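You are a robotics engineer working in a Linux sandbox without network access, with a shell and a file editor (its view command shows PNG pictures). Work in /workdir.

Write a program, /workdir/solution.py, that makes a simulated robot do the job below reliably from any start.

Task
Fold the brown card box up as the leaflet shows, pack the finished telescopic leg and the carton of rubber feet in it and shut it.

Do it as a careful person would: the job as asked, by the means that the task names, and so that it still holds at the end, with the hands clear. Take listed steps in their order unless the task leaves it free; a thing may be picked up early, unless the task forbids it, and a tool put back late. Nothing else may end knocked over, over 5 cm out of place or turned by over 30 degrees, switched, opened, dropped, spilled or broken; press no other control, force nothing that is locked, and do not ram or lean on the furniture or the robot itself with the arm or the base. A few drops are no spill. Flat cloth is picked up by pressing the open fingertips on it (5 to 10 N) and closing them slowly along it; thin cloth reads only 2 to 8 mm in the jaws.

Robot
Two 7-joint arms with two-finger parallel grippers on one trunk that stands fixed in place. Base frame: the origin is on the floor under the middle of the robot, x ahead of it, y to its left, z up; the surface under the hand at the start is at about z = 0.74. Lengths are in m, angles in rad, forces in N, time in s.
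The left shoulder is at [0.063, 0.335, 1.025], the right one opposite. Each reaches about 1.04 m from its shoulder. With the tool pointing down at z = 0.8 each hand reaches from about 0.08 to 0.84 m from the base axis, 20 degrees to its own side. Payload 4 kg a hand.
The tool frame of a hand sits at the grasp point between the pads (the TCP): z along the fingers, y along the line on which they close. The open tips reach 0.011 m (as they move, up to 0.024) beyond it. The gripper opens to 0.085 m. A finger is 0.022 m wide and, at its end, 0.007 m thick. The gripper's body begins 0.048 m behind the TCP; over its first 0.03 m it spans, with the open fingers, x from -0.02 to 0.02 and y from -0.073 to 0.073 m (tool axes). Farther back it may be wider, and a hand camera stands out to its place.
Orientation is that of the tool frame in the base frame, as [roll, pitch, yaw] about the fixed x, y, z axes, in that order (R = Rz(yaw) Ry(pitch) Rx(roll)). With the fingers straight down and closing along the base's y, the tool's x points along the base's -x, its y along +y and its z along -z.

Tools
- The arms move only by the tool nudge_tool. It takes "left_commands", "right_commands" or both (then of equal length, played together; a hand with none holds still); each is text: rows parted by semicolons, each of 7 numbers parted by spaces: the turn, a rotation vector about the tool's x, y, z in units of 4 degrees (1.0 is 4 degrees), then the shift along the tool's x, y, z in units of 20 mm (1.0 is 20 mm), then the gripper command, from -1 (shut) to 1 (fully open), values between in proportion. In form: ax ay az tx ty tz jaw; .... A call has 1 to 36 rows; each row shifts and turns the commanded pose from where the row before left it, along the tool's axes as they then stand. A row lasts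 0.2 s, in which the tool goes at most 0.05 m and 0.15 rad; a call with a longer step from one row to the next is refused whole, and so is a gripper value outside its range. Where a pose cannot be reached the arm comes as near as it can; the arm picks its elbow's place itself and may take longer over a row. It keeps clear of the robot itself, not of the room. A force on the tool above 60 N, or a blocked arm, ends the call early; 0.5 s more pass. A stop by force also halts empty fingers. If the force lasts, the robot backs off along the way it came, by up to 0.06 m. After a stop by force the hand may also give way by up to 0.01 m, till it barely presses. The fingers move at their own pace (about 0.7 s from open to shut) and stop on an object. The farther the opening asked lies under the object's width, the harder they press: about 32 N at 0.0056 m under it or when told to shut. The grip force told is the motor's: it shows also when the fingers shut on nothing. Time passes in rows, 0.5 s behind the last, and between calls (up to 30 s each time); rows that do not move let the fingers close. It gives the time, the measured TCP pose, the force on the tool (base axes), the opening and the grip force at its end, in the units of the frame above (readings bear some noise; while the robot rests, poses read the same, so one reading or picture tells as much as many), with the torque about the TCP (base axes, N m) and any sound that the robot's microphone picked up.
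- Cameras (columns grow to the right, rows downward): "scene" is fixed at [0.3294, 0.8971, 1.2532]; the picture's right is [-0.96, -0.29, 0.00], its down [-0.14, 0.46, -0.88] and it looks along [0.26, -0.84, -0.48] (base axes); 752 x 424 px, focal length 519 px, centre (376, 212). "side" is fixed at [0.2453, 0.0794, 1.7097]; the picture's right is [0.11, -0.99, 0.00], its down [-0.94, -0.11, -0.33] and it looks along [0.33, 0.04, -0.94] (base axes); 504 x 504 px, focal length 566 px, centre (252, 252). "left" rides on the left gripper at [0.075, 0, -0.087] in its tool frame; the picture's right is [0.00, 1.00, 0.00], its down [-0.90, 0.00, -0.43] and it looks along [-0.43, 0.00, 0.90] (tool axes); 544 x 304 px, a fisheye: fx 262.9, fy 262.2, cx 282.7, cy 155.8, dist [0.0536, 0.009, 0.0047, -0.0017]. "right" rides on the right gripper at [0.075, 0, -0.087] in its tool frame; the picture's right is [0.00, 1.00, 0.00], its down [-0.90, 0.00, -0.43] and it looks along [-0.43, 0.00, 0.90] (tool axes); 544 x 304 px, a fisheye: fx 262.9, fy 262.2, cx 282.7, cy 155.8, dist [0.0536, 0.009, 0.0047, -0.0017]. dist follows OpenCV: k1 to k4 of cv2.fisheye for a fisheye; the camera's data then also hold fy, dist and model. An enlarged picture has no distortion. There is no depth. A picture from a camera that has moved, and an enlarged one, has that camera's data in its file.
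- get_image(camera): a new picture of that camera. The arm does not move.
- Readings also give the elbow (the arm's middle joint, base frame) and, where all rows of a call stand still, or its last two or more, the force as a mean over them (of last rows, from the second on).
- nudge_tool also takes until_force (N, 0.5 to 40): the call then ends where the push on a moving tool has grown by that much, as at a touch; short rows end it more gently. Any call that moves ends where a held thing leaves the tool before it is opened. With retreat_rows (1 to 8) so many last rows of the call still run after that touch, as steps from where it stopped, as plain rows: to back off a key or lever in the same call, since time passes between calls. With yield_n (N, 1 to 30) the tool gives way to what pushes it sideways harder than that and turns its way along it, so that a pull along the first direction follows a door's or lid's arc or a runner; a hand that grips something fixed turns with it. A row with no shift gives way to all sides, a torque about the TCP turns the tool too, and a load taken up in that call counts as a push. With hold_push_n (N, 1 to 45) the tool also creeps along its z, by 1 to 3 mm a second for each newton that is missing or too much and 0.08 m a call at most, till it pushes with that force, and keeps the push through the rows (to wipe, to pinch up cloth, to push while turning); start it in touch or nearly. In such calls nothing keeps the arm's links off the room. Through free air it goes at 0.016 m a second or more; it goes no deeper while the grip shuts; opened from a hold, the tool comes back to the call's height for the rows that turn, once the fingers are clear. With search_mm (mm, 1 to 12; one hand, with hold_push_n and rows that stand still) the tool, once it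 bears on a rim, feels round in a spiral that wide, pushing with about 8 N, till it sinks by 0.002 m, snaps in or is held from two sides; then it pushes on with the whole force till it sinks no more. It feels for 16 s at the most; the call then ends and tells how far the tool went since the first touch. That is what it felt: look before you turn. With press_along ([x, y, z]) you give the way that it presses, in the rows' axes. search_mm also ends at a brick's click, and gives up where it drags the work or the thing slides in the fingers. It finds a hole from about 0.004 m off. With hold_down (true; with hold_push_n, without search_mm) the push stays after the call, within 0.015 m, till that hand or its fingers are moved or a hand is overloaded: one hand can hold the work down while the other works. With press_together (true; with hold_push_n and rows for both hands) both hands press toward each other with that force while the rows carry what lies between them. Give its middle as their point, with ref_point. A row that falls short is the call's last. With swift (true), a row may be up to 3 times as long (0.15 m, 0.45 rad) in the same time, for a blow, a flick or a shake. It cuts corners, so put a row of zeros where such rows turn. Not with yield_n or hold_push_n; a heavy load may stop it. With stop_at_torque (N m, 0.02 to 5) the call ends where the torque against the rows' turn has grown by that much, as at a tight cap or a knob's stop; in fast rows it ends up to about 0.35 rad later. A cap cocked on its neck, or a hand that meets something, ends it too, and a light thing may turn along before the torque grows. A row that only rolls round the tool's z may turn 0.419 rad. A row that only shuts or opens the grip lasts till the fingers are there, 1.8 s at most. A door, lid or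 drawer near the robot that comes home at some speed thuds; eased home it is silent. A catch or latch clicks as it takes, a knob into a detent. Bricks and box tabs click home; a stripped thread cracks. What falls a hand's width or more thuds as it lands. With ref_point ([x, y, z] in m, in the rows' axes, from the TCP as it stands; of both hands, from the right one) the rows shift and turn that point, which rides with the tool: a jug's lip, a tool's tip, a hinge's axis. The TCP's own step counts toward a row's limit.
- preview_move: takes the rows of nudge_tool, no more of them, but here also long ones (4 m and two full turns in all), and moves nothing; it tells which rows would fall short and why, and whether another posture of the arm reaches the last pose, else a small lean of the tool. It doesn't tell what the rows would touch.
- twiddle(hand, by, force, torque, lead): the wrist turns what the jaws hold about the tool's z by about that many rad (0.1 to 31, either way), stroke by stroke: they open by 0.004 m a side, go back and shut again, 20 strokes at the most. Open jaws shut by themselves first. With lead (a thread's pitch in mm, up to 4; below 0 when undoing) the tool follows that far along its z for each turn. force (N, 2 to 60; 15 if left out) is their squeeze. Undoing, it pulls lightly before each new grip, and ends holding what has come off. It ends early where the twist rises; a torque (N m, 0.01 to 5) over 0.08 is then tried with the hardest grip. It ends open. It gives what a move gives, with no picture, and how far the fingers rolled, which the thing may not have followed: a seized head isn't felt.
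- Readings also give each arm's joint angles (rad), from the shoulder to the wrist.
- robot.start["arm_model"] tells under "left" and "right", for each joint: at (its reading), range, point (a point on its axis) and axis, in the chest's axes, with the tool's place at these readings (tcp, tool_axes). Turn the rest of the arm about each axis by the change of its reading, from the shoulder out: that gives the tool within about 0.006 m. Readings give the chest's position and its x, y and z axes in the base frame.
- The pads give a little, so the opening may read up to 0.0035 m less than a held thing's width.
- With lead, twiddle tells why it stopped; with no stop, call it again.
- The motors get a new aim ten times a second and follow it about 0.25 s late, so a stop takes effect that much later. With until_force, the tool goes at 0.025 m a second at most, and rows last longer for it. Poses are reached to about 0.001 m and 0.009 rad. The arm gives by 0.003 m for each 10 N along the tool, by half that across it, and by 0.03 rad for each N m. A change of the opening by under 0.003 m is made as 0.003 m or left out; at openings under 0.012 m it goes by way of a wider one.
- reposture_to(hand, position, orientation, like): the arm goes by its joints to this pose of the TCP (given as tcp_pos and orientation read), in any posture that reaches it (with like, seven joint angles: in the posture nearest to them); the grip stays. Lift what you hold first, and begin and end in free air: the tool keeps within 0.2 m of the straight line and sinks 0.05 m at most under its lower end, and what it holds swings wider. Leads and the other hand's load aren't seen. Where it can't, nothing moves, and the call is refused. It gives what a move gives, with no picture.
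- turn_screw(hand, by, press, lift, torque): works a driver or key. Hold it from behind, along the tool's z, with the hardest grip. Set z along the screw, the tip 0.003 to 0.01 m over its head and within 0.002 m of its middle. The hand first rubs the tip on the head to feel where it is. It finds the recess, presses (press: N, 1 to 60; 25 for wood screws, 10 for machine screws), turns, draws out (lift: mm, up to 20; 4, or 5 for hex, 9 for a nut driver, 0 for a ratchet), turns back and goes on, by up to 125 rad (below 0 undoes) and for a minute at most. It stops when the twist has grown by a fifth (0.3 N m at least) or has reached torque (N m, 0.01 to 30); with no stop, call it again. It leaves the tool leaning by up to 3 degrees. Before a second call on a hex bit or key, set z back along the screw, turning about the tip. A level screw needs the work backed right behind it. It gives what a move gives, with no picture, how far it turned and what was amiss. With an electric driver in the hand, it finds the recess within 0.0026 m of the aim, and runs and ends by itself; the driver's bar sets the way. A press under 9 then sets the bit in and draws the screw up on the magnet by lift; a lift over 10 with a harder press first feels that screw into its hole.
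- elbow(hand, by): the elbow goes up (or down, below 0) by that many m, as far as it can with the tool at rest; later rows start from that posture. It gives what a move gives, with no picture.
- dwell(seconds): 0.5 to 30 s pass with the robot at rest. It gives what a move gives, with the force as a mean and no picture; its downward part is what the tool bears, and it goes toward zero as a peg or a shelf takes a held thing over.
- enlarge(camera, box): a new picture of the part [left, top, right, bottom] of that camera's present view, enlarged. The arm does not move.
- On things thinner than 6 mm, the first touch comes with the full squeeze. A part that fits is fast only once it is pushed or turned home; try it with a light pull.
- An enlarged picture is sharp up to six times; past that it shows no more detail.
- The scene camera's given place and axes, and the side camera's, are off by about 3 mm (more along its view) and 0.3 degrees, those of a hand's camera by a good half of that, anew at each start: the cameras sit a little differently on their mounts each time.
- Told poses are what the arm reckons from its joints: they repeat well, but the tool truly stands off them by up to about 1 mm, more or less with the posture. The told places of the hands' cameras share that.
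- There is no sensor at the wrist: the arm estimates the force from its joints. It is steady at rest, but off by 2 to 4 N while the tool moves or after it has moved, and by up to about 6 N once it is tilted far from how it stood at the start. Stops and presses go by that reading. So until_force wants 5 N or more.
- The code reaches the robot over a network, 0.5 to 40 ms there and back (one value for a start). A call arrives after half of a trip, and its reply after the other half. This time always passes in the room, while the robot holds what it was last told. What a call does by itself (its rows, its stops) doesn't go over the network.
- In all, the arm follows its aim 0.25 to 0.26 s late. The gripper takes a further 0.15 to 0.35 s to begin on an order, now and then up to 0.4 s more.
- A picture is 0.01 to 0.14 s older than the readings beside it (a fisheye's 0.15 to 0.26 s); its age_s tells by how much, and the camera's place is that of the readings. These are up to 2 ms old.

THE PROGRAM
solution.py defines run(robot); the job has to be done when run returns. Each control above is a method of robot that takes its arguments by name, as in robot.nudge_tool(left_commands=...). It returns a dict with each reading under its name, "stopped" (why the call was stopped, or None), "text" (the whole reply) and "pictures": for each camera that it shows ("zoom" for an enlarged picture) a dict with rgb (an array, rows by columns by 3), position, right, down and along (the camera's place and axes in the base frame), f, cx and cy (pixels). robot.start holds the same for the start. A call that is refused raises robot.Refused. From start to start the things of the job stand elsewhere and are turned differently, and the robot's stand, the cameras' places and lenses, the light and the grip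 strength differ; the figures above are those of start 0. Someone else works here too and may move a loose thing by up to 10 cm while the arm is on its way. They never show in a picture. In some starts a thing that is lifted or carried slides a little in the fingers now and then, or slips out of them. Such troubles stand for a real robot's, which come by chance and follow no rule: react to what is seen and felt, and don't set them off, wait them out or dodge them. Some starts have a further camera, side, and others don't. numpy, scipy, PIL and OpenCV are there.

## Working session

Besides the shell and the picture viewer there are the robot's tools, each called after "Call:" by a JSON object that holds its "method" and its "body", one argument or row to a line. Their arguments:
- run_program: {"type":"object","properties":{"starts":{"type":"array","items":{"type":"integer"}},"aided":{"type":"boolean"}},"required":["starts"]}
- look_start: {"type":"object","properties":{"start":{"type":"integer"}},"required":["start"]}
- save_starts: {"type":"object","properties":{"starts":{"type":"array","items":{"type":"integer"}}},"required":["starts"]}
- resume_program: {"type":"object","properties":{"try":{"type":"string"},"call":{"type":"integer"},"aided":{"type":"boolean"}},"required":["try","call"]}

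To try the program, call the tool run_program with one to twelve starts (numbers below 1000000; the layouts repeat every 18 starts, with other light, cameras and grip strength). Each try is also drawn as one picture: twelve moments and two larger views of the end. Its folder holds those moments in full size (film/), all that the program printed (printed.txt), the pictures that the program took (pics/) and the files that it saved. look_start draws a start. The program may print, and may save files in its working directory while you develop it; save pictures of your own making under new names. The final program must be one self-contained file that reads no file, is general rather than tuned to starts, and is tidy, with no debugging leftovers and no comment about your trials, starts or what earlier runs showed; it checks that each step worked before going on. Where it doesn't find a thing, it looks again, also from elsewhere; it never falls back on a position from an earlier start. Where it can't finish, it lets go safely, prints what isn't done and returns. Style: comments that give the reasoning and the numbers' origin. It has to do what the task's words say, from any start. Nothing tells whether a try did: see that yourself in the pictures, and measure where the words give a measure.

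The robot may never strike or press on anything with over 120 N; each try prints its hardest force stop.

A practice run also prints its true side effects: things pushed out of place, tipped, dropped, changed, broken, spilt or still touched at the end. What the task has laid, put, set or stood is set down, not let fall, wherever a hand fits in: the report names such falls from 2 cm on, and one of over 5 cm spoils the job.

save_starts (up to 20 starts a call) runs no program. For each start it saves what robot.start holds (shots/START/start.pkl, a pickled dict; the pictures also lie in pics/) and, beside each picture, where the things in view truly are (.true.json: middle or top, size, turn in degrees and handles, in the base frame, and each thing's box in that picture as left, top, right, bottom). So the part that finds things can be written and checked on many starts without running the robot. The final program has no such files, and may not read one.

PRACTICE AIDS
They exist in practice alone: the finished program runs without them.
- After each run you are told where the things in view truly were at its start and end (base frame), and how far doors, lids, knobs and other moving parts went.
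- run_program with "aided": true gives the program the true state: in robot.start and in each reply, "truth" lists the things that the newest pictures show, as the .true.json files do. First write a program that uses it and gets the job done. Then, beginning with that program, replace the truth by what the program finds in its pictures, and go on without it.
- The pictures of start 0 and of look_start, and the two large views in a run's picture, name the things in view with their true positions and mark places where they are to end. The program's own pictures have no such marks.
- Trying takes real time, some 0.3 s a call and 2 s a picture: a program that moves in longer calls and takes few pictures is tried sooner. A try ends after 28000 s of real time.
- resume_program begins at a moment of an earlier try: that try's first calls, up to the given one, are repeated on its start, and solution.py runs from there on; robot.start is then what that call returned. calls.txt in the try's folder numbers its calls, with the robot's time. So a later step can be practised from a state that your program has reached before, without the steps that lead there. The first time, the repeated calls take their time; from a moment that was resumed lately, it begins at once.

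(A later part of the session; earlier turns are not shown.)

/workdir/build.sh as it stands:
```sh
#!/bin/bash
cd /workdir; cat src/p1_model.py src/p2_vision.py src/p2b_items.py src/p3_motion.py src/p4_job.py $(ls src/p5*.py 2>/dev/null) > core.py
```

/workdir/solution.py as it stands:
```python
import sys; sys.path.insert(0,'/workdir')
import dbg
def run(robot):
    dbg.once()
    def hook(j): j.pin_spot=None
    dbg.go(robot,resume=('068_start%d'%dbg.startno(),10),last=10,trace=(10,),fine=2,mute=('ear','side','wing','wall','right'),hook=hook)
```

```bash
cd /workdir && cat src/p2_vision.py src/p2b_items.py
```

```text
# --------------------------------------------------------------------------------------------
# Seeing. The card is told from the table by its colour, and the box's model is fitted to the
# outline in several pictures at once.
# --------------------------------------------------------------------------------------------

CARD_TINT = 0.21      # (R - B) / (R + B) of the card, less that of the table beside it
DARK = 55             # grey level under which colour is mostly noise (grippers, leg, print)
BOARD_HEIGHT = 32.0   # of the order board with its rail, or with the things on it
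SHARP = 0.2           # step in the log of the light at an edge; plain card shows under 0.1
MOUNT_ERROR = {'left': (0.2, 2.0), 'right': (0.2, 2.0), 'scene': (0.35, 4.0), 'side': (0.35, 4.0)}
POSTURE_ERROR = (0.06, 0.4)     # what is left after calibration: degrees, mm


class View:
    """One picture, with its camera and the part that the arms hide."""

    def __init__(self, name, picture, mount, spheres):
        self.name, self.camera, self.mount = name, picture, mount
        self.position = 1000 * vec(*picture['position'])
        self.axes = np.array([picture['right'], picture['down'], picture['along']], float)
        self.rgb = cv2.GaussianBlur(np.asarray(picture['rgb'], np.float32), (0, 0), 0.7)
        red, blue = self.rgb[..., 0], self.rgb[..., 2]
        self.tint = (red - blue) / (red + blue + 10)
        self.grey, self.light = self.rgb.mean(axis=2), np.log(self.rgb + 10)
        hidden = np.zeros(self.grey.shape, np.uint8)
        for centre, radius in spheres:
            if (centre - self.position) @ self.axes[2] > radius / 2:
                size = picture['f'] * 1.1 * np.arcsin(min(1, radius / self.range(centre)))
                cv2.circle(hidden, tuple(int(q) for q in self.project(centre)), int(size), 1, -1)
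        self.clear = hidden == 0
        self.brown = self.known = self.vote = None

    def range(self, points):
        return np.linalg.norm(points - self.position, axis=-1)

    def project(self, points, mount=None):
        """Pixel indices of points; `mount` is the camera's error: a turn and a shift."""
        mount, c = self.mount if mount is None else mount, self.camera
        p = (points - self.position) @ self.axes.T
        p = p + np.cross(np.radians(mount[:3]), p) + mount[3:]
        off = np.hypot(p[..., 0], p[..., 1]).clip(1e-9)
        if c.get('model') == 'fisheye':
            angle = np.arctan2(off, p[..., 2]).clip(0, 1.7)
            reach = angle * np.polyval([*c['dist'][::-1], 1], angle ** 2)
        else:
            reach = np.tan(np.arctan2(off, p[..., 2]).clip(0, 1.4))
        return (p[..., :2] * (reach / off)[..., None] * (c['f'], c.get('fy') or c['f'])
                + (c['cx'] - 0.5, c['cy'] - 0.5))

    def read(self, image, pixels):
        """The image's values at these pixels; 0 outside the picture."""
        flat = pixels.reshape(-1, 2).astype(np.float32)
        width = 1024    # cv2.remap takes maps of under 32768 rows only
        grid = np.resize(flat, (-(-len(flat) // width) or 1, width, 2))
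        values = cv2.remap(image.astype(np.float32), grid, None, cv2.INTER_LINEAR)
        depth = image.shape[2:]
        return values.reshape(-1, *depth)[:len(flat)].reshape(pixels.shape[:-1] + depth)

    def table_tint(self):
        """The table is the least brown of the large surfaces within the arms' reach."""
        x, y = np.meshgrid(np.arange(300, 750, 8), np.arange(-400, 600, 8))
        pixels = self.project(np.stack([x, y, np.full(x.shape, TABLE)], axis=-1))
        tints = self.read(self.tint, pixels)[self.read(self.clear & (self.grey > 70), pixels) > 0.9]
        if len(tints) < 100:
            tints = self.tint[self.grey > 70]
        return float(np.median(tints[tints < np.percentile(tints, 10) + CARD_TINT / 2]))

    def balance(self, table_tint, board=None):
        """Scales the colour so that the table reads 0 and the card 1.

        Wood is as brown as card, so brown tells nothing where the board may show.
        """
        self.brown = (self.tint - table_tint) / CARD_TINT
        unknown = self.grey < DARK
        if board is not None:
            pixels = self.project(np.vstack([board, board + BOARD_HEIGHT * Z])).astype(np.int32)
            wood = cv2.fillConvexPoly(np.zeros(unknown.shape, np.uint8), cv2.convexHull(pixels), 1)
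            unknown |= (cv2.dilate(wood, np.ones((9, 9), np.uint8)) > 0) & (self.brown > 0.4)
        unknown = cv2.dilate(unknown.astype(np.uint8), np.ones((3, 3), np.uint8)) > 0
        self.known = self.clear & ~unknown
        self.vote = np.clip(4 * (self.brown - 0.5), -1, 1) * self.known

    def silhouette(self, pixels):
        """Draws the box from the pixels of its rim: both faces and the cut edges between."""
        mask = np.zeros(self.grey.shape, np.uint8)
        under, over = np.round(pixels * 8).astype(np.int32)
        shapes = [face[outline] for outline in SAMPLES.outlines for face in (under, over)]
        shapes += [np.vstack([under[edge], over[edge][::-1]]) for edge in SAMPLES.edges]
        for shape in shapes:
            cv2.fillPoly(mask, [shape], 1, shift=3)
        return mask

    def outline(self, rim):
        """Those rim points that lie on the box's outline: face, index and outward normal."""
        pixels = self.project(rim)
        mask = self.silhouette(pixels)
        index = SAMPLES.between_corners
        along = unit((pixels[:, index + 1] - pixels[:, index - 1]).mean(axis=0))
        normal = np.concatenate([along[:, ::-1] * (1, -1), along[:, ::-1] * (-1, 1)])
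        index = np.tile(index, 2)
        face = (((pixels[1, index] - pixels[0, index]) * normal).sum(axis=1) > 0).astype(int)
        here = pixels[face, index]
        keep = np.ones(len(index), bool)
        for step in (2.0, 4.0):
            keep &= self.read(mask, here + step * normal) < 0.5
        for step in (-2.0, 0.0, 3.0):
            keep &= self.read(self.known, here + step * normal) > 0.9
        return face[keep], index[keep], normal[keep]

    def find_edges(self, pixels, normals, reach):
        """How far along each normal the nearest step from card to table lies; nan for none."""
        steps = reach[:, None] * np.linspace(-1, 1, 41)
        line = pixels[:, None] + steps[..., None] * normals[:, None]
        brown = self.read(self.brown, line) - 0.5
        good = (brown[:, :-1] > 0) & (brown[:, 1:] <= 0)
        good &= self.read(self.vote, line - 2.0 * normals[:, None])[:, :-1] > 0.3
        good &= self.read(self.vote, line + 2.0 * normals[:, None])[:, 1:] < -0.3
        share = brown[:, :-1] / np.where(good, brown[:, :-1] - brown[:, 1:], 1)
        places = np.where(good, steps[:, :-1] + share * np.diff(steps), np.inf)
        nearest = places[np.arange(len(places)), np.abs(places).argmin(axis=1)]
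        return np.where(np.isfinite(nearest), nearest, np.nan)


def fit(box, views, loose=(), reaches=(14, 8, 5, 3, 3), calibrate=False):
    """Moves the box's model onto its outline in the views (Gauss-Newton with priors).

    The creases named in `loose` may change freely, the others by a few degrees. Returns, for
    each rim point on the outline, its panel and whether an edge was found within 2 mm of it.
    """
    cameras = sorted({view.name for view in views})
    size = len(box.state)
    start = np.concatenate([box.state] + [next(v.mount for v in views if v.name == name)
                                          for name in cameras])
    spread = [50, 50, 20] + [12 if name in loose else 0.5 if abs(box[name]) < 1 else 2
                             for name in NAMES]
    for name in cameras:
        spread += list(np.repeat(MOUNT_ERROR[name] if calibrate else POSTURE_ERROR, 3))
    prior = 1 / np.square(spread)
    guess, tiny = start.copy(), 0.05
    for reach in reaches:
        rim, nudged = box.rim(), []
        for k in range(size):
            box.state[k] += tiny
            nudged.append(box.rim())
            box.state[k] -= tiny
        nudged = np.array(nudged)
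        normal_matrix, pull, panels, hits = np.diag(prior), prior * (start - guess), [], []
        for view in views:
            at = size + 6 * cameras.index(view.name)
            mount = guess[at:at + 6]
            seen = copy.copy(view)
            seen.mount = mount
            face, index, normals = seen.outline(rim)
            if len(index) == 0:
                continue
            points = rim[face, index]
            pixels, scale = seen.project(points), view.camera['f'] / view.range(points)
            miss = view.find_edges(pixels, normals, np.maximum(reach * scale, 3.0))
            slopes = np.zeros((len(index), len(guess)))
            slopes[:, :size] = ((seen.project(nudged[:, face, index]) - pixels) * normals).sum(2).T
            for k in range(6):
                moved = view.project(points, mount + tiny * np.eye(6)[k])
                slopes[:, at + k] = ((moved - pixels) * normals).sum(axis=1)
            slopes /= tiny
            # Neighbouring points share their errors, so each counts as 1 px and 1 mm of noise.
            noise = np.hypot(1.0, scale)
            found, miss = np.isfinite(miss), np.nan_to_num(miss)
            weight = found / (noise ** 2 + (miss * 3 / reach * 1.5) ** 2)
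            normal_matrix += slopes.T @ (slopes * weight[:, None])
            pull += slopes.T @ (weight * miss)
            panels.append(SAMPLES.rim_panel[index])
            hits.append(found & (np.abs(miss) < np.maximum(2 * scale, 1.5)))
        guess += np.linalg.solve(normal_matrix, pull)
        box.state[:] = guess[:size]
    if calibrate:
        for view in views:
            at = size + 6 * cameras.index(view.name)
            view.mount[:] = guess[at:at + 6]
    return np.concatenate(panels or [[]]), np.concatenate(hits or [[]])


def sound(hits, share=0.6):
    """Whether a fit found its edges: a wrong pose finds under half of them."""
    return len(hits) >= 40 and hits.mean() >= share


def agreement(box, views):
    """Card seen inside the model's outline less table seen there, as an area in mm^2."""
    rim = box.rim()
    return sum(float(view.vote[view.silhouette(view.project(rim)) > 0].sum())
               * (view.range(box.origin) / view.camera['f']) ** 2 for view in views)


def search(box, views, centre, span, yaws):
    """The box's best pose on a grid round `centre`, refined from the likeliest few."""
    flat = box.at(0, 0, 0)
    points = flat.place(SAMPLES.face, SAMPLES.face_panel)
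    steps = np.arange(-span, span + 1, 16)
    shifts = np.array([(centre[0] + dx, centre[1] + dy, 0) for dx in steps for dy in steps])
    poses = []
    for yaw in yaws:
        placed = shifts[:, None] + points @ turn(Z, yaw).T
        score = sum(view.read(view.vote, view.project(placed)).sum(axis=1) for view in views)
        poses.append((score.max(), *shifts[score.argmax(), :2], yaw))
    tried = []
    for _, *pose in sorted(poses, reverse=True):
        if len(tried) < 4 and all(abs(wrap(pose[2] - other.yaw)) > 25 for _, other in tried):
            other = box.at(*pose)
            _, hits = fit(other, views, reaches=(25, 20, 14, 8, 4))
            tried.append((hits.sum() - 0.5 * len(hits), other))
    return max(tried, key=lambda result: result[0])[1]


def pick(box, views, options):
    """Sets the creases to the option that fits best; the present angles win a near tie."""
    def score(option):
        for name, angle in option.items():
            box[name] = angle
        return agreement(box, views)

    expected = {name: box[name] for option in options for name in option}
    scores = [score(expected) + 400] + [score({**expected, **option}) for option in options]
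    score({**expected, **[expected, *options][int(np.argmax(scores))]})


def gauge(box, views, crease, panel, angles):
    """For each angle of a crease, how sharply the upper edge of a panel shows there.

    That edge mostly lies against card, so it is no part of the outline. But the two faces of a
    fold are lit differently and the flutes are dark, which gives a step in the log of the light.
    """
    box = copy.deepcopy(box)
    index = SAMPLES.between_corners
    index = index[SAMPLES.rim_panel[index] == NAMES.index(panel)]
    heights = box.rim()[:, index, 2].mean(axis=0) - TABLE
    index = index[heights > 0.9 * heights.max()]
    contrasts = []
    for angle in angles:
        box[crease] = angle
        rim, steps = box.rim().mean(axis=0), []
        for view in views:
            pixels = view.project(rim)
            normal = unit(pixels[index + 1] - pixels[index - 1])[:, ::-1] * (1, -1)
            reach = 1.5 + CARD / 2 * view.camera['f'] / view.range(rim[index])
            line = pixels[index] + np.linspace(-1, 1, 7)[:, None, None] * reach[:, None] * normal
            seen = view.read(view.clear, line).min(axis=0) > 0.9
            steps.append(np.ptp(view.read(view.light, line), axis=0).max(axis=1)[seen])
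        contrasts.append(max((np.median(s) for s in steps if len(s) >= len(index) / 3), default=0))
    return np.array(contrasts)


def table_grid(xs, ys):
    return np.stack([*np.meshgrid(xs, ys, indexing='ij'), np.full((len(xs), len(ys)), TABLE)], -1)


def leaflet_foot(views):
    """The leaflet's foot as a line x = a + b * y, given as (b, a); None if it is not seen.

    The foot is a straight step from grey to white that lies in the table's plane, so all views
    agree on it. Paper is a third brighter than the table, or more.
    """
    xs, ys, lag = np.arange(560, 1000, 2.0), np.arange(60, 361, 10.0), 4
    steps, seen = np.zeros((2, len(xs), len(ys)))
    for view in views:
        pixels = view.project(table_grid(xs, ys))
        light = np.log(view.read(view.rgb[..., 0], pixels) + 1)
        plain = view.read(view.vote, pixels) < -0.3
        both = np.roll(plain, -lag, axis=0) & np.roll(plain, lag, axis=0)
        both[:lag] = both[-lag:] = False
        steps += both * np.clip((np.roll(light, -lag, 0) - np.roll(light, lag, 0)) / 0.3, -1, 1)
        seen += both
    lines = []
    for skew in np.tan(np.radians(np.arange(-24, 25, 2))):
        rows = np.arange(len(xs))[:, None] + np.round(skew * (ys - ys.mean()) / 2).astype(int)
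        inside, columns = (rows >= 0) & (rows < len(xs)), np.arange(len(ys))
        total, count = ((sums[rows.clip(0, len(xs) - 1), columns] * inside).sum(axis=1)
                        for sums in (steps, seen))
        lines += [(score, skew, x - skew * ys.mean())
                  for score, x in zip(total / np.maximum(count, 30), xs)]
    lines = np.array(lines)
    best = lines[:, 0].max()
    return lines[lines[:, 0] > 0.95 * best, 1:].mean(axis=0) if best > 0.4 else None


def board_points(box, views):
    """The board's places on the table: wood to the right of the blank where no view sees table."""
    xs, ys = np.arange(150, 750, 3.0), np.arange(-400, box.origin[1], 3.0)
    wood, bare = np.zeros((2, len(xs), len(ys)), bool)
    for view in views:
        pixels = view.project(table_grid(xs, ys))
        blank = cv2.dilate(view.silhouette(view.project(box.rim())), np.ones((7, 7), np.uint8))
        wood |= view.read((view.vote > 0.5) & (blank == 0), pixels) > 0.5
        bare |= view.read((view.vote < -0.5) & (view.grey < 235), pixels) > 0.9
    patches = cv2.morphologyEx((wood & ~bare).astype(np.uint8), cv2.MORPH_OPEN, np.ones((4, 4)))
    _, labels, stats, _ = cv2.connectedComponentsWithStats(patches)
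    # Anything of 30 x 30 mm or more counts; the leg may cut the board's patch in two.
    large = (labels > 0) & (stats[labels, cv2.CC_STAT_AREA] > 100)
    return table_grid(xs, ys)[large] if large.any() else None


class Eyes:
    """Takes pictures, and keeps each camera's mounting error and colour cast."""

    def __init__(self, robot, arms):
        self.robot, self.arms = robot, arms
        self.fixed = [name for name in ('scene', 'side') if name in robot.start['pictures']]
        self.mounts = {name: np.zeros(6) for name in MOUNT_ERROR}
        self.tints, self.board = {}, None

    def view(self, name, picture):
        view = View(name, picture, self.mounts[name], self.arms.spheres(name))
        if name not in self.tints:
            self.tints[name] = view.table_tint()
        view.balance(self.tints[name], self.board)
        return view

    def look(self, *names):
        self.arms.settle()
        return [self.view(name, self.robot.get_image(camera=name)['pictures'][name])
                for name in names]


# --------------------------------------------------------------------------------------------
# The things to pack. Each is a row of blocks: found by its colours, then fitted by its edges.
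# --------------------------------------------------------------------------------------------

# Along the thing from, to; width, height, colour. Measured in the pictures, like the box.
LEG = ((-82, -56, 11, 11, 'dark'), (-56, -29, 22, 22, 'dark'), (-29, 51.5, 14.5, 14.5, 'dark'),
       (51.5, 71.5, 22, 22, 'white'), (71.5, 82, 14.5, 14.5, 'dark'))
CARTON = ((-32, 32, 40, 23, 'yellow'),)
# Weights of the logs of red, green and blue, and a patch size that the colour does not fill.
COLOURS = {'dark': ((-1, 0, 0), 45), 'white': ((0, 0, 1), 45), 'yellow': ((-1, 2, -1), 75)}
CELL = 3.0            # of the map in which things are sought
FAINT = 0.15          # in the log of the light; the wood's grain and shadows stay under this
CRISP = 0.4           # mean sharpness at which every edge is there: a step of 0.2 in the log
BLUNT = 0.33          # and under which the edges are not the thing's own


def colour_maps(views, grid):
    """How much darker, whiter and more yellow than its surroundings each place of the grid is."""
    maps, count = dict.fromkeys(COLOURS, 0.0), 0
    for view in views:
        pixels = view.project(grid)
        light, seen = view.read(view.light, pixels), view.read(view.clear, pixels) > 0.9
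        for colour, (weights, size) in COLOURS.items():
            image = np.where(seen, light @ weights, 99).astype(np.float32)
            disc = cv2.getStructuringElement(cv2.MORPH_ELLIPSE, (int(size / CELL),) * 2)
            maps[colour] += seen * cv2.morphologyEx(image, cv2.MORPH_TOPHAT, disc).clip(0, 0.8)
        count += seen
    return {colour: total / np.maximum(count, 1.5) for colour, total in maps.items()}


class Item:
    """A thing to pack, with its middle and its axes; the first axis runs along it.

    It is `grip` wide between the fingers, at each of its `holds`.
    """

    def __init__(self, name, blocks, grip, holds):
        self.name, self.blocks, self.grip, self.holds = name, blocks, grip, holds
        self.height = max(block[3] for block in blocks)
        self.middle, self.axes = np.zeros(3), np.eye(3)
        edges = []      # point, direction, and the normal of a face that shows the edge
        for first, last, width, height, _ in blocks:
            corners = np.array([(first, width / 2, 0), (last, width / 2, 0),
                                (last, -width / 2, 0), (first, -width / 2, 0)])
            for a, b in zip(corners, np.roll(corners, -1, axis=0)):
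                along, count = unit(b - a), 8    # as many on the short edges, which fix the length
                if along[1] and any(other[2] > width and a[0] in other[:2] for other in blocks):
                    continue    # this end is inside a thicker block
                for point in np.linspace(a, b, count + 2)[1:-1]:
                    edges += [(point + height / 2 * Z, along, Z),
                              (point - height / 2 * Z, along, np.cross(Z, along))]
        self.edges = np.swapaxes(edges, 0, 1)

    @property
    def yaw(self):
        return np.degrees(np.arctan2(self.axes[1, 0], self.axes[0, 0]))

    def points(self):
        return self.edges[0] @ self.axes.T + self.middle

    def sharpness(self, view, middles, axes, blur):
        """For each pose and edge point, the step in colour there, 0 to 1; nan where hidden."""
        points, (along, facing) = self.points(), self.edges[1:] @ self.axes.T
        shown = ((view.position - points) * facing).sum(axis=1) > 0
        normal = unit(view.project(points + along) - view.project(points))[:, ::-1] * (1, -1)
        reach = np.maximum(blur * view.camera['f'] / view.range(points), 1.2)
        pixels = view.project(self.edges[0, shown] @ axes.swapaxes(1, 2) + middles[:, None])
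        sides = [pixels + sign * (normal * reach[:, None])[shown] for sign in (-1, 1)]
        contrast = np.linalg.norm(np.subtract(*(view.read(view.light, at) for at in sides)), axis=2)
        seen = np.minimum(*(view.read(view.clear, at) for at in sides)) > 0.9
        return np.where(seen, contrast / (contrast + 0.3), np.nan)

    def fit(self, views, shifts, pivots=(Z,), first=(4, 2)):
        """Finds the sharpest pose along the shifts and about the pivots; is it crisp in all views?

        A grid is tried first (its step, and the steps to either side), then ever finer moves.
        """
        for step, span in (first, *[(step, 1) for step in (3, 2, 1, 0.5) for _ in range(3)]):
            count = np.arange(-span, span + 1)
            turns = [Rotation.from_rotvec(np.radians(step) * np.dot(move, pivots)).as_matrix()
                     for move in itertools.product((-1, 0, 1), repeat=len(pivots))]
            moves = np.array(list(itertools.product(count, repeat=len(shifts))))
            middles = np.tile(self.middle + step * moves @ shifts, (len(turns), 1))
            axes = np.repeat(turns @ self.axes, len(moves), axis=0)
            steps = [self.sharpness(view, middles, axes, 0.8 * step) for view in views]
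            # Hidden edges count as middling, so that the fit neither seeks nor shuns them.
            best = sum(np.nan_to_num(s, nan=0.3).mean(axis=1) for s in steps).argmax()
            self.middle, self.axes = middles[best], axes[best]
        return min(np.nansum(s[best]) / max(np.isfinite(s[best]).sum(), 25) for s in steps)

    def search(self, views):
        """Seeks the thing on the whole table. Returns the contrast of its faintest block."""
        grid = table_grid(np.arange(150, 800, CELL), np.arange(-420, 480, CELL)) + 18 * Z
        maps, best = colour_maps(views, grid), 0.0
        offsets = CELL * np.moveaxis(np.mgrid[-28:29, -28:29], 0, -1)
        for yaw in range(0, 360, 6):
            a, b = np.moveaxis(offsets @ turn(Z, yaw)[:2, :2], -1, 0)
            masks = [((first < a) & (a < last) & (abs(b) < width / 2), colour)
                     for first, last, width, _, colour in self.blocks
                     if width * (last - first) > 400]       # smaller blocks are lost in the blur
            means = np.array([cv2.filter2D(maps[colour], -1, mask / mask.sum())
                              for mask, colour in masks])
            score = means.min(axis=0) + 0.5 * means.mean(axis=0)
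            if score.max() > best:
                best, cell = score.max(), np.unravel_index(score.argmax(), score.shape)
                self.middle, self.axes, faintest = grid[cell], turn(Z, yaw), means.min(axis=0)[cell]
        return faintest if best else 0.0
```

```bash
cd /workdir && ./build.sh && cp core.py solution.py && cp core.py core_072.py && python -c "import solution"
```

```text
(no output)
```

Call:
{"method": "run_program", "body": {
  "starts": [100,101,102,103,104,105,106,107,108,109,110,111]
}}

```text
start 100: the program ran to its end; ended at 839 s after 509 calls; force stops 0; side effects: none; picture: runs/072_start100/film.png
truly, at the start (base frame, m): brown card box middle [0.43, 0.218, 0.741], turned -82.0 degrees; finished telescopic leg middle [0.378, -0.178, 0.76], turned 128.0 degrees; brown card box inside top [0.432, 0.218, 0.743], turned -82.0 degrees; carton of rubber feet middle [0.429, -0.143, 0.76], turned 128.0 degrees; order board middle [0.399, -0.153, 0.752], turned 38.0 degrees; brown card box left side middle [0.413, 0.34, 0.741], turned to -0.0 degrees (shut 90.0, open 0.0); brown card box left back ear middle [0.504, 0.352, 0.741], turned to 0.0 degrees (shut 90.0, open 0.0); brown card box back wall middle [0.522, 0.231, 0.741], turned to -0.0 degrees (shut 90.0, open 0.0); brown card box left front ear middle [0.321, 0.327, 0.741], turned to -0.0 degrees (shut 90.0, open 0.0); brown card box front wall middle [0.338, 0.205, 0.741], turned to -0.0 degrees (shut 90.0, open 0.0); brown card box left lid wing middle [0.597, 0.354, 0.741], turned to 0.0 degrees (shut 90.0, open 0.0); brown card box lid middle [0.609, 0.243, 0.741], turned to -0.0 degrees (shut 90.0, open 0.0); brown card box right side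 middle [0.447, 0.096, 0.741], turned to -0.0 degrees (shut 90.0, open 0.0); brown card box wall top middle [0.308, 0.2, 0.741], turned to -0.0 degrees (shut 90.0, open 0.0); brown card box right back ear middle [0.539, 0.109, 0.741], turned to 0.0 degrees (shut 90.0, open 0.0); brown card box inner wall middle [0.279, 0.196, 0.741], turned to 0.0 degrees (shut 90.0, open 0.0)
truly, at the end (base frame, m): brown card box middle [0.423, 0.185, 0.741], turned -50.0 degrees; finished telescopic leg middle [0.453, 0.209, 0.754], turned 131.0 degrees; brown card box inside top [0.424, 0.186, 0.743], turned -50.0 degrees; carton of rubber feet middle [0.41, 0.171, 0.754], turned 130.0 degrees; brown card box left back ear middle [0.429, 0.277, 0.768], turned to 89.5 degrees (shut 90.0, open 0.0); brown card box left lid wing middle [0.367, 0.258, 0.776], turned to 88.0 degrees (shut 90.0, open 0.0); brown card box wall top middle [0.374, 0.144, 0.795], turned to 87.7 degrees (shut 90.0, open 0.0); brown card box left side middle [0.361, 0.259, 0.768], turned to 89.8 degrees (shut 90.0, open 0.0); brown card box right lid wing middle [0.485, 0.116, 0.776], turned to 88.0 degrees (shut 90.0, open 0.0); brown card box lid flap middle [0.381, 0.149, 0.775], turned to 88.3 degrees (shut 90.0, open 0.0); brown card box right side middle [0.485, 0.11, 0.768], turned to 89.7 degrees (shut 90.0, open 0.0); brown card box front wall middle [0.372, 0.142, 0.768], turned to 89.5 degrees (shut 90.0, open 0.0); brown card box inner wall middle [0.377, 0.146, 0.769], turned to 91.5 degrees (shut 90.0, open 0.0); brown card box lid middle [0.429, 0.189, 0.796], turned to 91.3 degrees (shut 90.0, open 0.0); brown card box back wall middle [0.475, 0.228, 0.768], turned to 87.5 degrees (shut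 90.0, open 0.0); order board middle [0.399, -0.153, 0.752], turned 38.0 degrees
truly, parts that move: brown card box left side turns from 90 (shut) to 0 (open) degrees: -0 at the start, -0 to 148.4 on the way, 89.8 at the end; brown card box left back ear turns from 90 (shut) to 0 (open) degrees: 0 at the start, -34.5 to 150.1 on the way, 89.5 at the end; brown card box back wall turns from 90 (shut) to 0 (open) degrees: -0 at the start, -1.2 to 90.5 on the way, 87.5 at the end; brown card box left front ear turns from 90 (shut) to 0 (open) degrees: -0 at the start, -34.5 to 150.1 on the way, 89.6 at the end; brown card box front wall turns from 90 (shut) to 0 (open) degrees: -0 at the start, -0 to 90.7 on the way, 89.5 at the end; brown card box left lid wing turns from 90 (shut) to 0 (open) degrees: 0 at the start, -0.1 to 150.4 on the way, 88 at the end; brown card box lid turns from 90 (shut) to 0 (open) degrees: -0 at the start, -0.7 to 91.3 on the way, 91.3 at the end; brown card box right side turns from 90 (shut) to 0 (open) degrees: -0 at the start, -0 to 146.8 on the way, 89.7 at the end
The box is folded, packed and shut.

start 101: the program ran to its end; ended at 840 s after 506 calls; force stops 0; side effects: none; picture: runs/072_start101/film.png
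truly, at the start (base frame, m): brown card box middle [0.515, 0.115, 0.742], turned -74.0 degrees; finished telescopic leg middle [0.445, -0.154, 0.76], turned -74.0 degrees; brown card box inside top [0.516, 0.115, 0.743], turned -74.0 degrees; carton of rubber feet middle [0.385, -0.167, 0.76], turned -73.0 degrees; brown card box back wall middle [0.604, 0.141, 0.742], turned to 0.0 degrees (shut 90.0, open 0.0); brown card box left side middle [0.481, 0.233, 0.742], turned to -0.0 degrees (shut 90.0, open 0.0); order board middle [0.416, -0.169, 0.752], turned -163.0 degrees; brown card box front wall middle [0.425, 0.089, 0.742], turned to -0.0 degrees (shut 90.0, open 0.0); brown card box left back ear middle [0.57, 0.259, 0.741], turned to 0.0 degrees (shut 90.0, open 0.0); brown card box wall top middle [0.396, 0.081, 0.741], turned to 0.0 degrees (shut 90.0, open 0.0); brown card box left front ear middle [0.392, 0.208, 0.742], turned to -0.0 degrees (shut 90.0, open 0.0); brown card box right side middle [0.549, -0.003, 0.742], turned to -0.0 degrees (shut 90.0, open 0.0); brown card box lid middle [0.689, 0.165, 0.742], turned to -0.0 degrees (shut 90.0, open 0.0); brown card box right back ear middle [0.638, 0.022, 0.741], turned to 0.0 degrees (shut 90.0, open 0.0); brown card box inner wall middle [0.368, 0.073, 0.741], turned to 0.0 degrees (shut 90.0, open 0.0); brown card box left lid wing middle [0.661, 0.273, 0.742], turned to 0.0 degrees (shut 90.0, open 0.0)
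truly, at the end (base frame, m): brown card box middle [0.429, 0.188, 0.741], turned -50.0 degrees; finished telescopic leg middle [0.455, 0.212, 0.754], turned -51.0 degrees; brown card box inside top [0.431, 0.189, 0.743], turned -50.0 degrees; carton of rubber feet middle [0.421, 0.181, 0.754], turned -50.0 degrees; brown card box left back ear middle [0.435, 0.28, 0.768], turned to 89.5 degrees (shut 90.0, open 0.0); brown card box left lid wing middle [0.373, 0.261, 0.776], turned to 88.0 degrees (shut 90.0, open 0.0); brown card box wall top middle [0.381, 0.147, 0.795], turned to 88.2 degrees (shut 90.0, open 0.0); brown card box left side middle [0.367, 0.262, 0.768], turned to 89.9 degrees (shut 90.0, open 0.0); brown card box right lid wing middle [0.492, 0.119, 0.776], turned to 88.0 degrees (shut 90.0, open 0.0); brown card box lid flap middle [0.387, 0.152, 0.775], turned to 88.2 degrees (shut 90.0, open 0.0); brown card box front wall middle [0.378, 0.145, 0.768], turned to 89.5 degrees (shut 90.0, open 0.0); brown card box right side middle [0.491, 0.113, 0.768], turned to 89.7 degrees (shut 90.0, open 0.0); brown card box inner wall middle [0.384, 0.149, 0.769], turned to 91.0 degrees (shut 90.0, open 0.0); brown card box lid middle [0.435, 0.192, 0.796], turned to 91.4 degrees (shut 90.0, open 0.0); brown card box back wall middle [0.481, 0.231, 0.768], turned to 87.5 degrees (shut 90.0, open 0.0); order board middle [0.416, -0.169, 0.752], turned -163.0 degrees
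truly, parts that move: brown card box back wall turns from 90 (shut) to 0 (open) degrees: 0 at the start, -0.7 to 91 on the way, 87.5 at the end; brown card box left side turns from 90 (shut) to 0 (open) degrees: -0 at the start, -0 to 148.6 on the way, 89.9 at the end; brown card box front wall turns from 90 (shut) to 0 (open) degrees: -0 at the start, -0 to 90.8 on the way, 89.5 at the end; brown card box left back ear turns from 90 (shut) to 0 (open) degrees: 0 at the start, -35.1 to 150.2 on the way, 89.5 at the end; brown card box wall top turns from 90 (shut) to 0 (open) degrees: 0 at the start, -6.5 to 98.3 on the way, 88.2 at the end; brown card box left front ear turns from 90 (shut) to 0 (open) degrees: -0 at the start, -35.1 to 149.5 on the way, 89.6 at the end; brown card box right side turns from 90 (shut) to 0 (open) degrees: -0 at the start, -0 to 146.7 on the way, 89.7 at the end; brown card box lid turns from 90 (shut) to 0 (open) degrees: -0 at the start, -0.5 to 91.4 on the way, 91.4 at the end
The box is folded, packed and shut.

start 102: the program ran to its end; ended at 868 s after 530 calls; force stops 0; side effects: none; picture: runs/072_start102/film.png
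truly, at the start (base frame, m): brown card box middle [0.535, 0.185, 0.741], turned -35.0 degrees; finished telescopic leg middle [0.457, -0.14, 0.76], turned -66.0 degrees; brown card box inside top [0.536, 0.186, 0.743], turned -35.0 degrees; carton of rubber feet middle [0.399, -0.162, 0.76], turned -66.0 degrees; brown card box left side middle [0.433, 0.255, 0.741], turned to -0.0 degrees (shut 90.0, open 0.0); brown card box left back ear middle [0.486, 0.331, 0.741], turned to 0.0 degrees (shut 90.0, open 0.0); brown card box back wall middle [0.588, 0.262, 0.741], turned to -0.0 degrees (shut 90.0, open 0.0); brown card box left front ear middle [0.381, 0.179, 0.741], turned to -0.0 degrees (shut 90.0, open 0.0); order board middle [0.431, -0.159, 0.752], turned -156.0 degrees; brown card box front wall middle [0.482, 0.108, 0.741], turned to -0.0 degrees (shut 90.0, open 0.0); brown card box left lid wing middle [0.547, 0.4, 0.741], turned to 0.0 degrees (shut 90.0, open 0.0); brown card box wall top middle [0.465, 0.083, 0.741], turned to -0.0 degrees (shut 90.0, open 0.0); brown card box lid middle [0.638, 0.334, 0.741], turned to -0.0 degrees (shut 90.0, open 0.0); brown card box inner wall middle [0.448, 0.059, 0.741], turned to 0.0 degrees (shut 90.0, open 0.0); brown card box right side middle [0.636, 0.115, 0.741], turned to -0.0 degrees (shut 90.0, open 0.0); brown card box right back ear middle [0.688, 0.191, 0.741], turned to 0.0 degrees (shut 90.0, open 0.0)
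truly, at the end (base frame, m): brown card box middle [0.429, 0.189, 0.741], turned -50.0 degrees; finished telescopic leg middle [0.458, 0.214, 0.754], turned -51.0 degrees; brown card box inside top [0.43, 0.19, 0.743], turned -50.0 degrees; carton of rubber feet middle [0.422, 0.181, 0.754], turned -50.0 degrees; brown card box left back ear middle [0.434, 0.281, 0.768], turned to 89.5 degrees (shut 90.0, open 0.0); brown card box left lid wing middle [0.372, 0.262, 0.776], turned to 88.0 degrees (shut 90.0, open 0.0); brown card box wall top middle [0.38, 0.148, 0.795], turned to 83.6 degrees (shut 90.0, open 0.0); brown card box left side middle [0.367, 0.263, 0.768], turned to 89.8 degrees (shut 90.0, open 0.0); brown card box right lid wing middle [0.491, 0.12, 0.776], turned to 88.0 degrees (shut 90.0, open 0.0); brown card box lid flap middle [0.387, 0.153, 0.775], turned to 88.3 degrees (shut 90.0, open 0.0); brown card box front wall middle [0.378, 0.146, 0.768], turned to 89.5 degrees (shut 90.0, open 0.0); brown card box right side middle [0.491, 0.115, 0.768], turned to 89.7 degrees (shut 90.0, open 0.0); brown card box inner wall middle [0.383, 0.15, 0.769], turned to 95.6 degrees (shut 90.0, open 0.0); brown card box lid middle [0.434, 0.193, 0.796], turned to 91.3 degrees (shut 90.0, open 0.0); brown card box back wall middle [0.481, 0.232, 0.768], turned to 87.5 degrees (shut 90.0, open 0.0); order board middle [0.431, -0.159, 0.752], turned -156.0 degrees
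truly, parts that move: brown card box left side turns from 90 (shut) to 0 (open) degrees: -0 at the start, -0 to 148.1 on the way, 89.8 at the end; brown card box left back ear turns from 90 (shut) to 0 (open) degrees: 0 at the start, -33.1 to 149.1 on the way, 89.5 at the end; brown card box back wall turns from 90 (shut) to 0 (open) degrees: -0 at the start, -1.3 to 90.5 on the way, 87.5 at the end; brown card box left front ear turns from 90 (shut) to 0 (open) degrees: -0 at the start, -33.1 to 150.1 on the way, 89.6 at the end; brown card box front wall turns from 90 (shut) to 0 (open) degrees: -0 at the start, -0 to 90.8 on the way, 89.5 at the end; brown card box left lid wing turns from 90 (shut) to 0 (open) degrees: 0 at the start, -0.1 to 149.2 on the way, 88 at the end; brown card box wall top turns from 90 (shut) to 0 (open) degrees: -0 at the start, -7.3 to 98.3 on the way, 83.6 at the end; brown card box lid turns from 90 (shut) to 0 (open) degrees: -0 at the start, -0.5 to 91.3 on the way, 91.3 at the end
The box is folded, packed and shut.

start 103: the program ran to its end; ended at 844 s after 508 calls; force stops 0; side effects: none; picture: runs/072_start103/film.png
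truly, at the start (base frame, m): brown card box middle [0.378, 0.11, 0.741], turned -76.0 degrees; finished telescopic leg middle [0.379, -0.23, 0.76], turned -156.0 degrees; brown card box inside top [0.379, 0.111, 0.743], turned -76.0 degrees; carton of rubber feet middle [0.358, -0.172, 0.76], turned -156.0 degrees; brown card box left lid wing middle [0.528, 0.264, 0.741], turned to 0.0 degrees (shut 90.0, open 0.0); brown card box lid middle [0.553, 0.155, 0.741], turned to -0.0 degrees (shut 90.0, open 0.0); brown card box back wall middle [0.468, 0.133, 0.741], turned to -0.0 degrees (shut 90.0, open 0.0); brown card box left back ear middle [0.437, 0.252, 0.741], turned to 0.0 degrees (shut 90.0, open 0.0); brown card box lid flap middle [0.634, 0.176, 0.741], turned to 0.0 degrees (shut 90.0, open 0.0); brown card box left side middle [0.347, 0.23, 0.741], turned to 0.0 degrees (shut 90.0, open 0.0); brown card box right lid wing middle [0.584, 0.048, 0.741], turned to 0.0 degrees (shut 90.0, open 0.0); brown card box right back ear middle [0.498, 0.014, 0.741], turned to 0.0 degrees (shut 90.0, open 0.0); order board middle [0.361, -0.203, 0.752], turned 114.0 degrees; brown card box right side middle [0.408, -0.009, 0.741], turned to 0.0 degrees (shut 90.0, open 0.0); brown card box front wall middle [0.287, 0.087, 0.741], turned to -0.0 degrees (shut 90.0, open 0.0); box leaflet middle [0.803, 0.07, 0.873], turned -92.0 degrees
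truly, at the end (base frame, m): brown card box middle [0.404, 0.186, 0.741], turned -50.0 degrees; finished telescopic leg middle [0.432, 0.211, 0.754], turned 130.0 degrees; brown card box inside top [0.405, 0.187, 0.743], turned -50.0 degrees; carton of rubber feet middle [0.395, 0.18, 0.754], turned 130.0 degrees; brown card box left back ear middle [0.409, 0.279, 0.768], turned to 89.5 degrees (shut 90.0, open 0.0); brown card box left lid wing middle [0.347, 0.26, 0.776], turned to 88.1 degrees (shut 90.0, open 0.0); brown card box wall top middle [0.355, 0.145, 0.795], turned to 87.8 degrees (shut 90.0, open 0.0); brown card box left side middle [0.342, 0.26, 0.768], turned to 90.0 degrees (shut 90.0, open 0.0); brown card box right lid wing middle [0.466, 0.118, 0.776], turned to 88.0 degrees (shut 90.0, open 0.0); brown card box lid flap middle [0.361, 0.151, 0.775], turned to 88.3 degrees (shut 90.0, open 0.0); brown card box front wall middle [0.352, 0.143, 0.768], turned to 89.5 degrees (shut 90.0, open 0.0); brown card box right side middle [0.466, 0.112, 0.768], turned to 89.8 degrees (shut 90.0, open 0.0); brown card box inner wall middle [0.358, 0.148, 0.769], turned to 91.4 degrees (shut 90.0, open 0.0); brown card box lid middle [0.409, 0.191, 0.796], turned to 91.3 degrees (shut 90.0, open 0.0); brown card box back wall middle [0.456, 0.23, 0.768], turned to 87.5 degrees (shut 90.0, open 0.0); brown card box right back ear middle [0.496, 0.175, 0.768], turned to 89.5 degrees (shut 90.0, open 0.0)
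truly, parts that move: brown card box left lid wing turns from 90 (shut) to 0 (open) degrees: 0 at the start, -0.1 to 148.8 on the way, 88.1 at the end; brown card box lid turns from 90 (shut) to 0 (open) degrees: -0 at the start, -0.5 to 91.3 on the way, 91.3 at the end; brown card box back wall turns from 90 (shut) to 0 (open) degrees: -0 at the start, -1 to 90.8 on the way, 87.5 at the end; brown card box left back ear turns from 90 (shut) to 0 (open) degrees: 0 at the start, -36.7 to 150.7 on the way, 89.5 at the end; brown card box lid flap turns from 90 (shut) to 0 (open) degrees: 0 at the start, 0 to 106.4 on the way, 88.3 at the end; brown card box left side turns from 90 (shut) to 0 (open) degrees: 0 at the start, 0 to 149 on the way, 90 at the end; brown card box right lid wing turns from 90 (shut) to 0 (open) degrees: 0 at the start, 0 to 149.4 on the way, 88 at the end; brown card box right back ear turns from 90 (shut) to 0 (open) degrees: 0 at the start, -28.2 to 150.3 on the way, 89.5 at the end
The box is folded, packed and shut.

start 104: the program ran to its end; ended at 895 s after 545 calls; force stops 0; side effects: none; picture: runs/072_start104/film.png
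truly, at the start (base frame, m): brown card box middle [0.479, 0.122, 0.741], turned -19.0 degrees; finished telescopic leg middle [0.405, -0.173, 0.76], turned 84.0 degrees; brown card box inside top [0.48, 0.123, 0.743], turned -19.0 degrees; carton of rubber feet middle [0.467, -0.184, 0.76], turned 84.0 degrees; brown card box lid middle [0.538, 0.293, 0.741], turned to -0.0 degrees (shut 90.0, open 0.0); brown card box right lid wing middle [0.645, 0.259, 0.741], turned to 0.0 degrees (shut 90.0, open 0.0); brown card box lid flap middle [0.566, 0.372, 0.741], turned to 0.0 degrees (shut 90.0, open 0.0); brown card box back wall middle [0.51, 0.21, 0.741], turned to -0.0 degrees (shut 90.0, open 0.0); brown card box right back ear middle [0.626, 0.169, 0.741], turned to 0.0 degrees (shut 90.0, open 0.0); brown card box left lid wing middle [0.434, 0.332, 0.741], turned to 0.0 degrees (shut 90.0, open 0.0); order board middle [0.438, -0.171, 0.752], turned -6.0 degrees; brown card box left back ear middle [0.393, 0.249, 0.741], turned to 0.0 degrees (shut 90.0, open 0.0); brown card box right side middle [0.596, 0.081, 0.741], turned to -0.0 degrees (shut 90.0, open 0.0); brown card box left side middle [0.363, 0.162, 0.741], turned to -0.0 degrees (shut 90.0, open 0.0); brown card box inner wall middle [0.43, -0.023, 0.741], turned to 0.0 degrees (shut 90.0, open 0.0); brown card box right front ear middle [0.566, -0.006, 0.741], turned to -0.0 degrees (shut 90.0, open 0.0)
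truly, at the end (base frame, m): brown card box middle [0.427, 0.188, 0.741], turned -50.0 degrees; finished telescopic leg middle [0.456, 0.212, 0.754], turned 130.0 degrees; brown card box inside top [0.428, 0.189, 0.743], turned -50.0 degrees; carton of rubber feet middle [0.42, 0.184, 0.754], turned 130.0 degrees; brown card box left back ear middle [0.433, 0.28, 0.768], turned to 89.5 degrees (shut 90.0, open 0.0); brown card box left lid wing middle [0.37, 0.261, 0.776], turned to 88.1 degrees (shut 90.0, open 0.0); brown card box wall top middle [0.378, 0.147, 0.795], turned to 88.4 degrees (shut 90.0, open 0.0); brown card box left side middle [0.365, 0.262, 0.768], turned to 89.9 degrees (shut 90.0, open 0.0); brown card box right lid wing middle [0.489, 0.119, 0.776], turned to 87.9 degrees (shut 90.0, open 0.0); brown card box lid flap middle [0.385, 0.152, 0.774], turned to 88.0 degrees (shut 90.0, open 0.0); brown card box front wall middle [0.376, 0.145, 0.768], turned to 89.5 degrees (shut 90.0, open 0.0); brown card box right side middle [0.489, 0.113, 0.768], turned to 89.2 degrees (shut 90.0, open 0.0); brown card box inner wall middle [0.381, 0.149, 0.769], turned to 90.8 degrees (shut 90.0, open 0.0); brown card box lid middle [0.432, 0.192, 0.795], turned to 91.6 degrees (shut 90.0, open 0.0); brown card box back wall middle [0.479, 0.231, 0.768], turned to 87.5 degrees (shut 90.0, open 0.0); order board middle [0.438, -0.171, 0.752], turned -6.0 degrees
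truly, parts that move: brown card box lid turns from 90 (shut) to 0 (open) degrees: -0 at the start, -0.6 to 91.6 on the way, 91.6 at the end; brown card box right lid wing turns from 90 (shut) to 0 (open) degrees: 0 at the start, 0 to 148.6 on the way, 87.9 at the end; brown card box lid flap turns from 90 (shut) to 0 (open) degrees: 0 at the start, 0 to 108.5 on the way, 88 at the end; brown card box back wall turns from 90 (shut) to 0 (open) degrees: -0 at the start, -1.4 to 90.5 on the way, 87.5 at the end; brown card box right back ear turns from 90 (shut) to 0 (open) degrees: 0 at the start, -27.9 to 149.4 on the way, 89.4 at the end; brown card box left lid wing turns from 90 (shut) to 0 (open) degrees: 0 at the start, -0.1 to 150.6 on the way, 88.1 at the end; brown card box left back ear turns from 90 (shut) to 0 (open) degrees: 0 at the start, -37.4 to 152.7 on the way, 89.5 at the end; brown card box right side turns from 90 (shut) to 0 (open) degrees: -0 at the start, -0 to 146.8 on the way, 89.2 at the end
The box is folded, packed and shut.

start 105: the program ran to its end; ended at 886 s after 542 calls; force stops 0; side effects: none; picture: runs/072_start105/film.png
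truly, at the start (base frame, m): brown card box middle [0.409, 0.184, 0.741], turned -3.0 degrees; finished telescopic leg middle [0.492, -0.14, 0.76], turned -87.0 degrees; brown card box inside top [0.41, 0.185, 0.743], turned -3.0 degrees; carton of rubber feet middle [0.43, -0.139, 0.76], turned -87.0 degrees; brown card box right back ear middle [0.538, 0.269, 0.741], turned to 0.0 degrees (shut 90.0, open 0.0); brown card box back wall middle [0.415, 0.277, 0.741], turned to -0.0 degrees (shut 90.0, open 0.0); order board middle [0.461, -0.148, 0.752], turned -177.0 degrees; brown card box right side middle [0.532, 0.176, 0.741], turned to -0.0 degrees (shut 90.0, open 0.0); brown card box right lid wing middle [0.532, 0.361, 0.741], turned to 0.0 degrees (shut 90.0, open 0.0); brown card box lid middle [0.42, 0.365, 0.741], turned to -0.0 degrees (shut 90.0, open 0.0); brown card box right front ear middle [0.527, 0.084, 0.741], turned to -0.0 degrees (shut 90.0, open 0.0); brown card box front wall middle [0.404, 0.091, 0.741], turned to -0.0 degrees (shut 90.0, open 0.0); brown card box left back ear middle [0.292, 0.284, 0.741], turned to 0.0 degrees (shut 90.0, open 0.0); brown card box lid flap middle [0.425, 0.448, 0.741], turned to 0.0 degrees (shut 90.0, open 0.0); brown card box left side middle [0.287, 0.191, 0.741], turned to -0.0 degrees (shut 90.0, open 0.0); brown card box left lid wing middle [0.309, 0.374, 0.741], turned to 0.0 degrees (shut 90.0, open 0.0)
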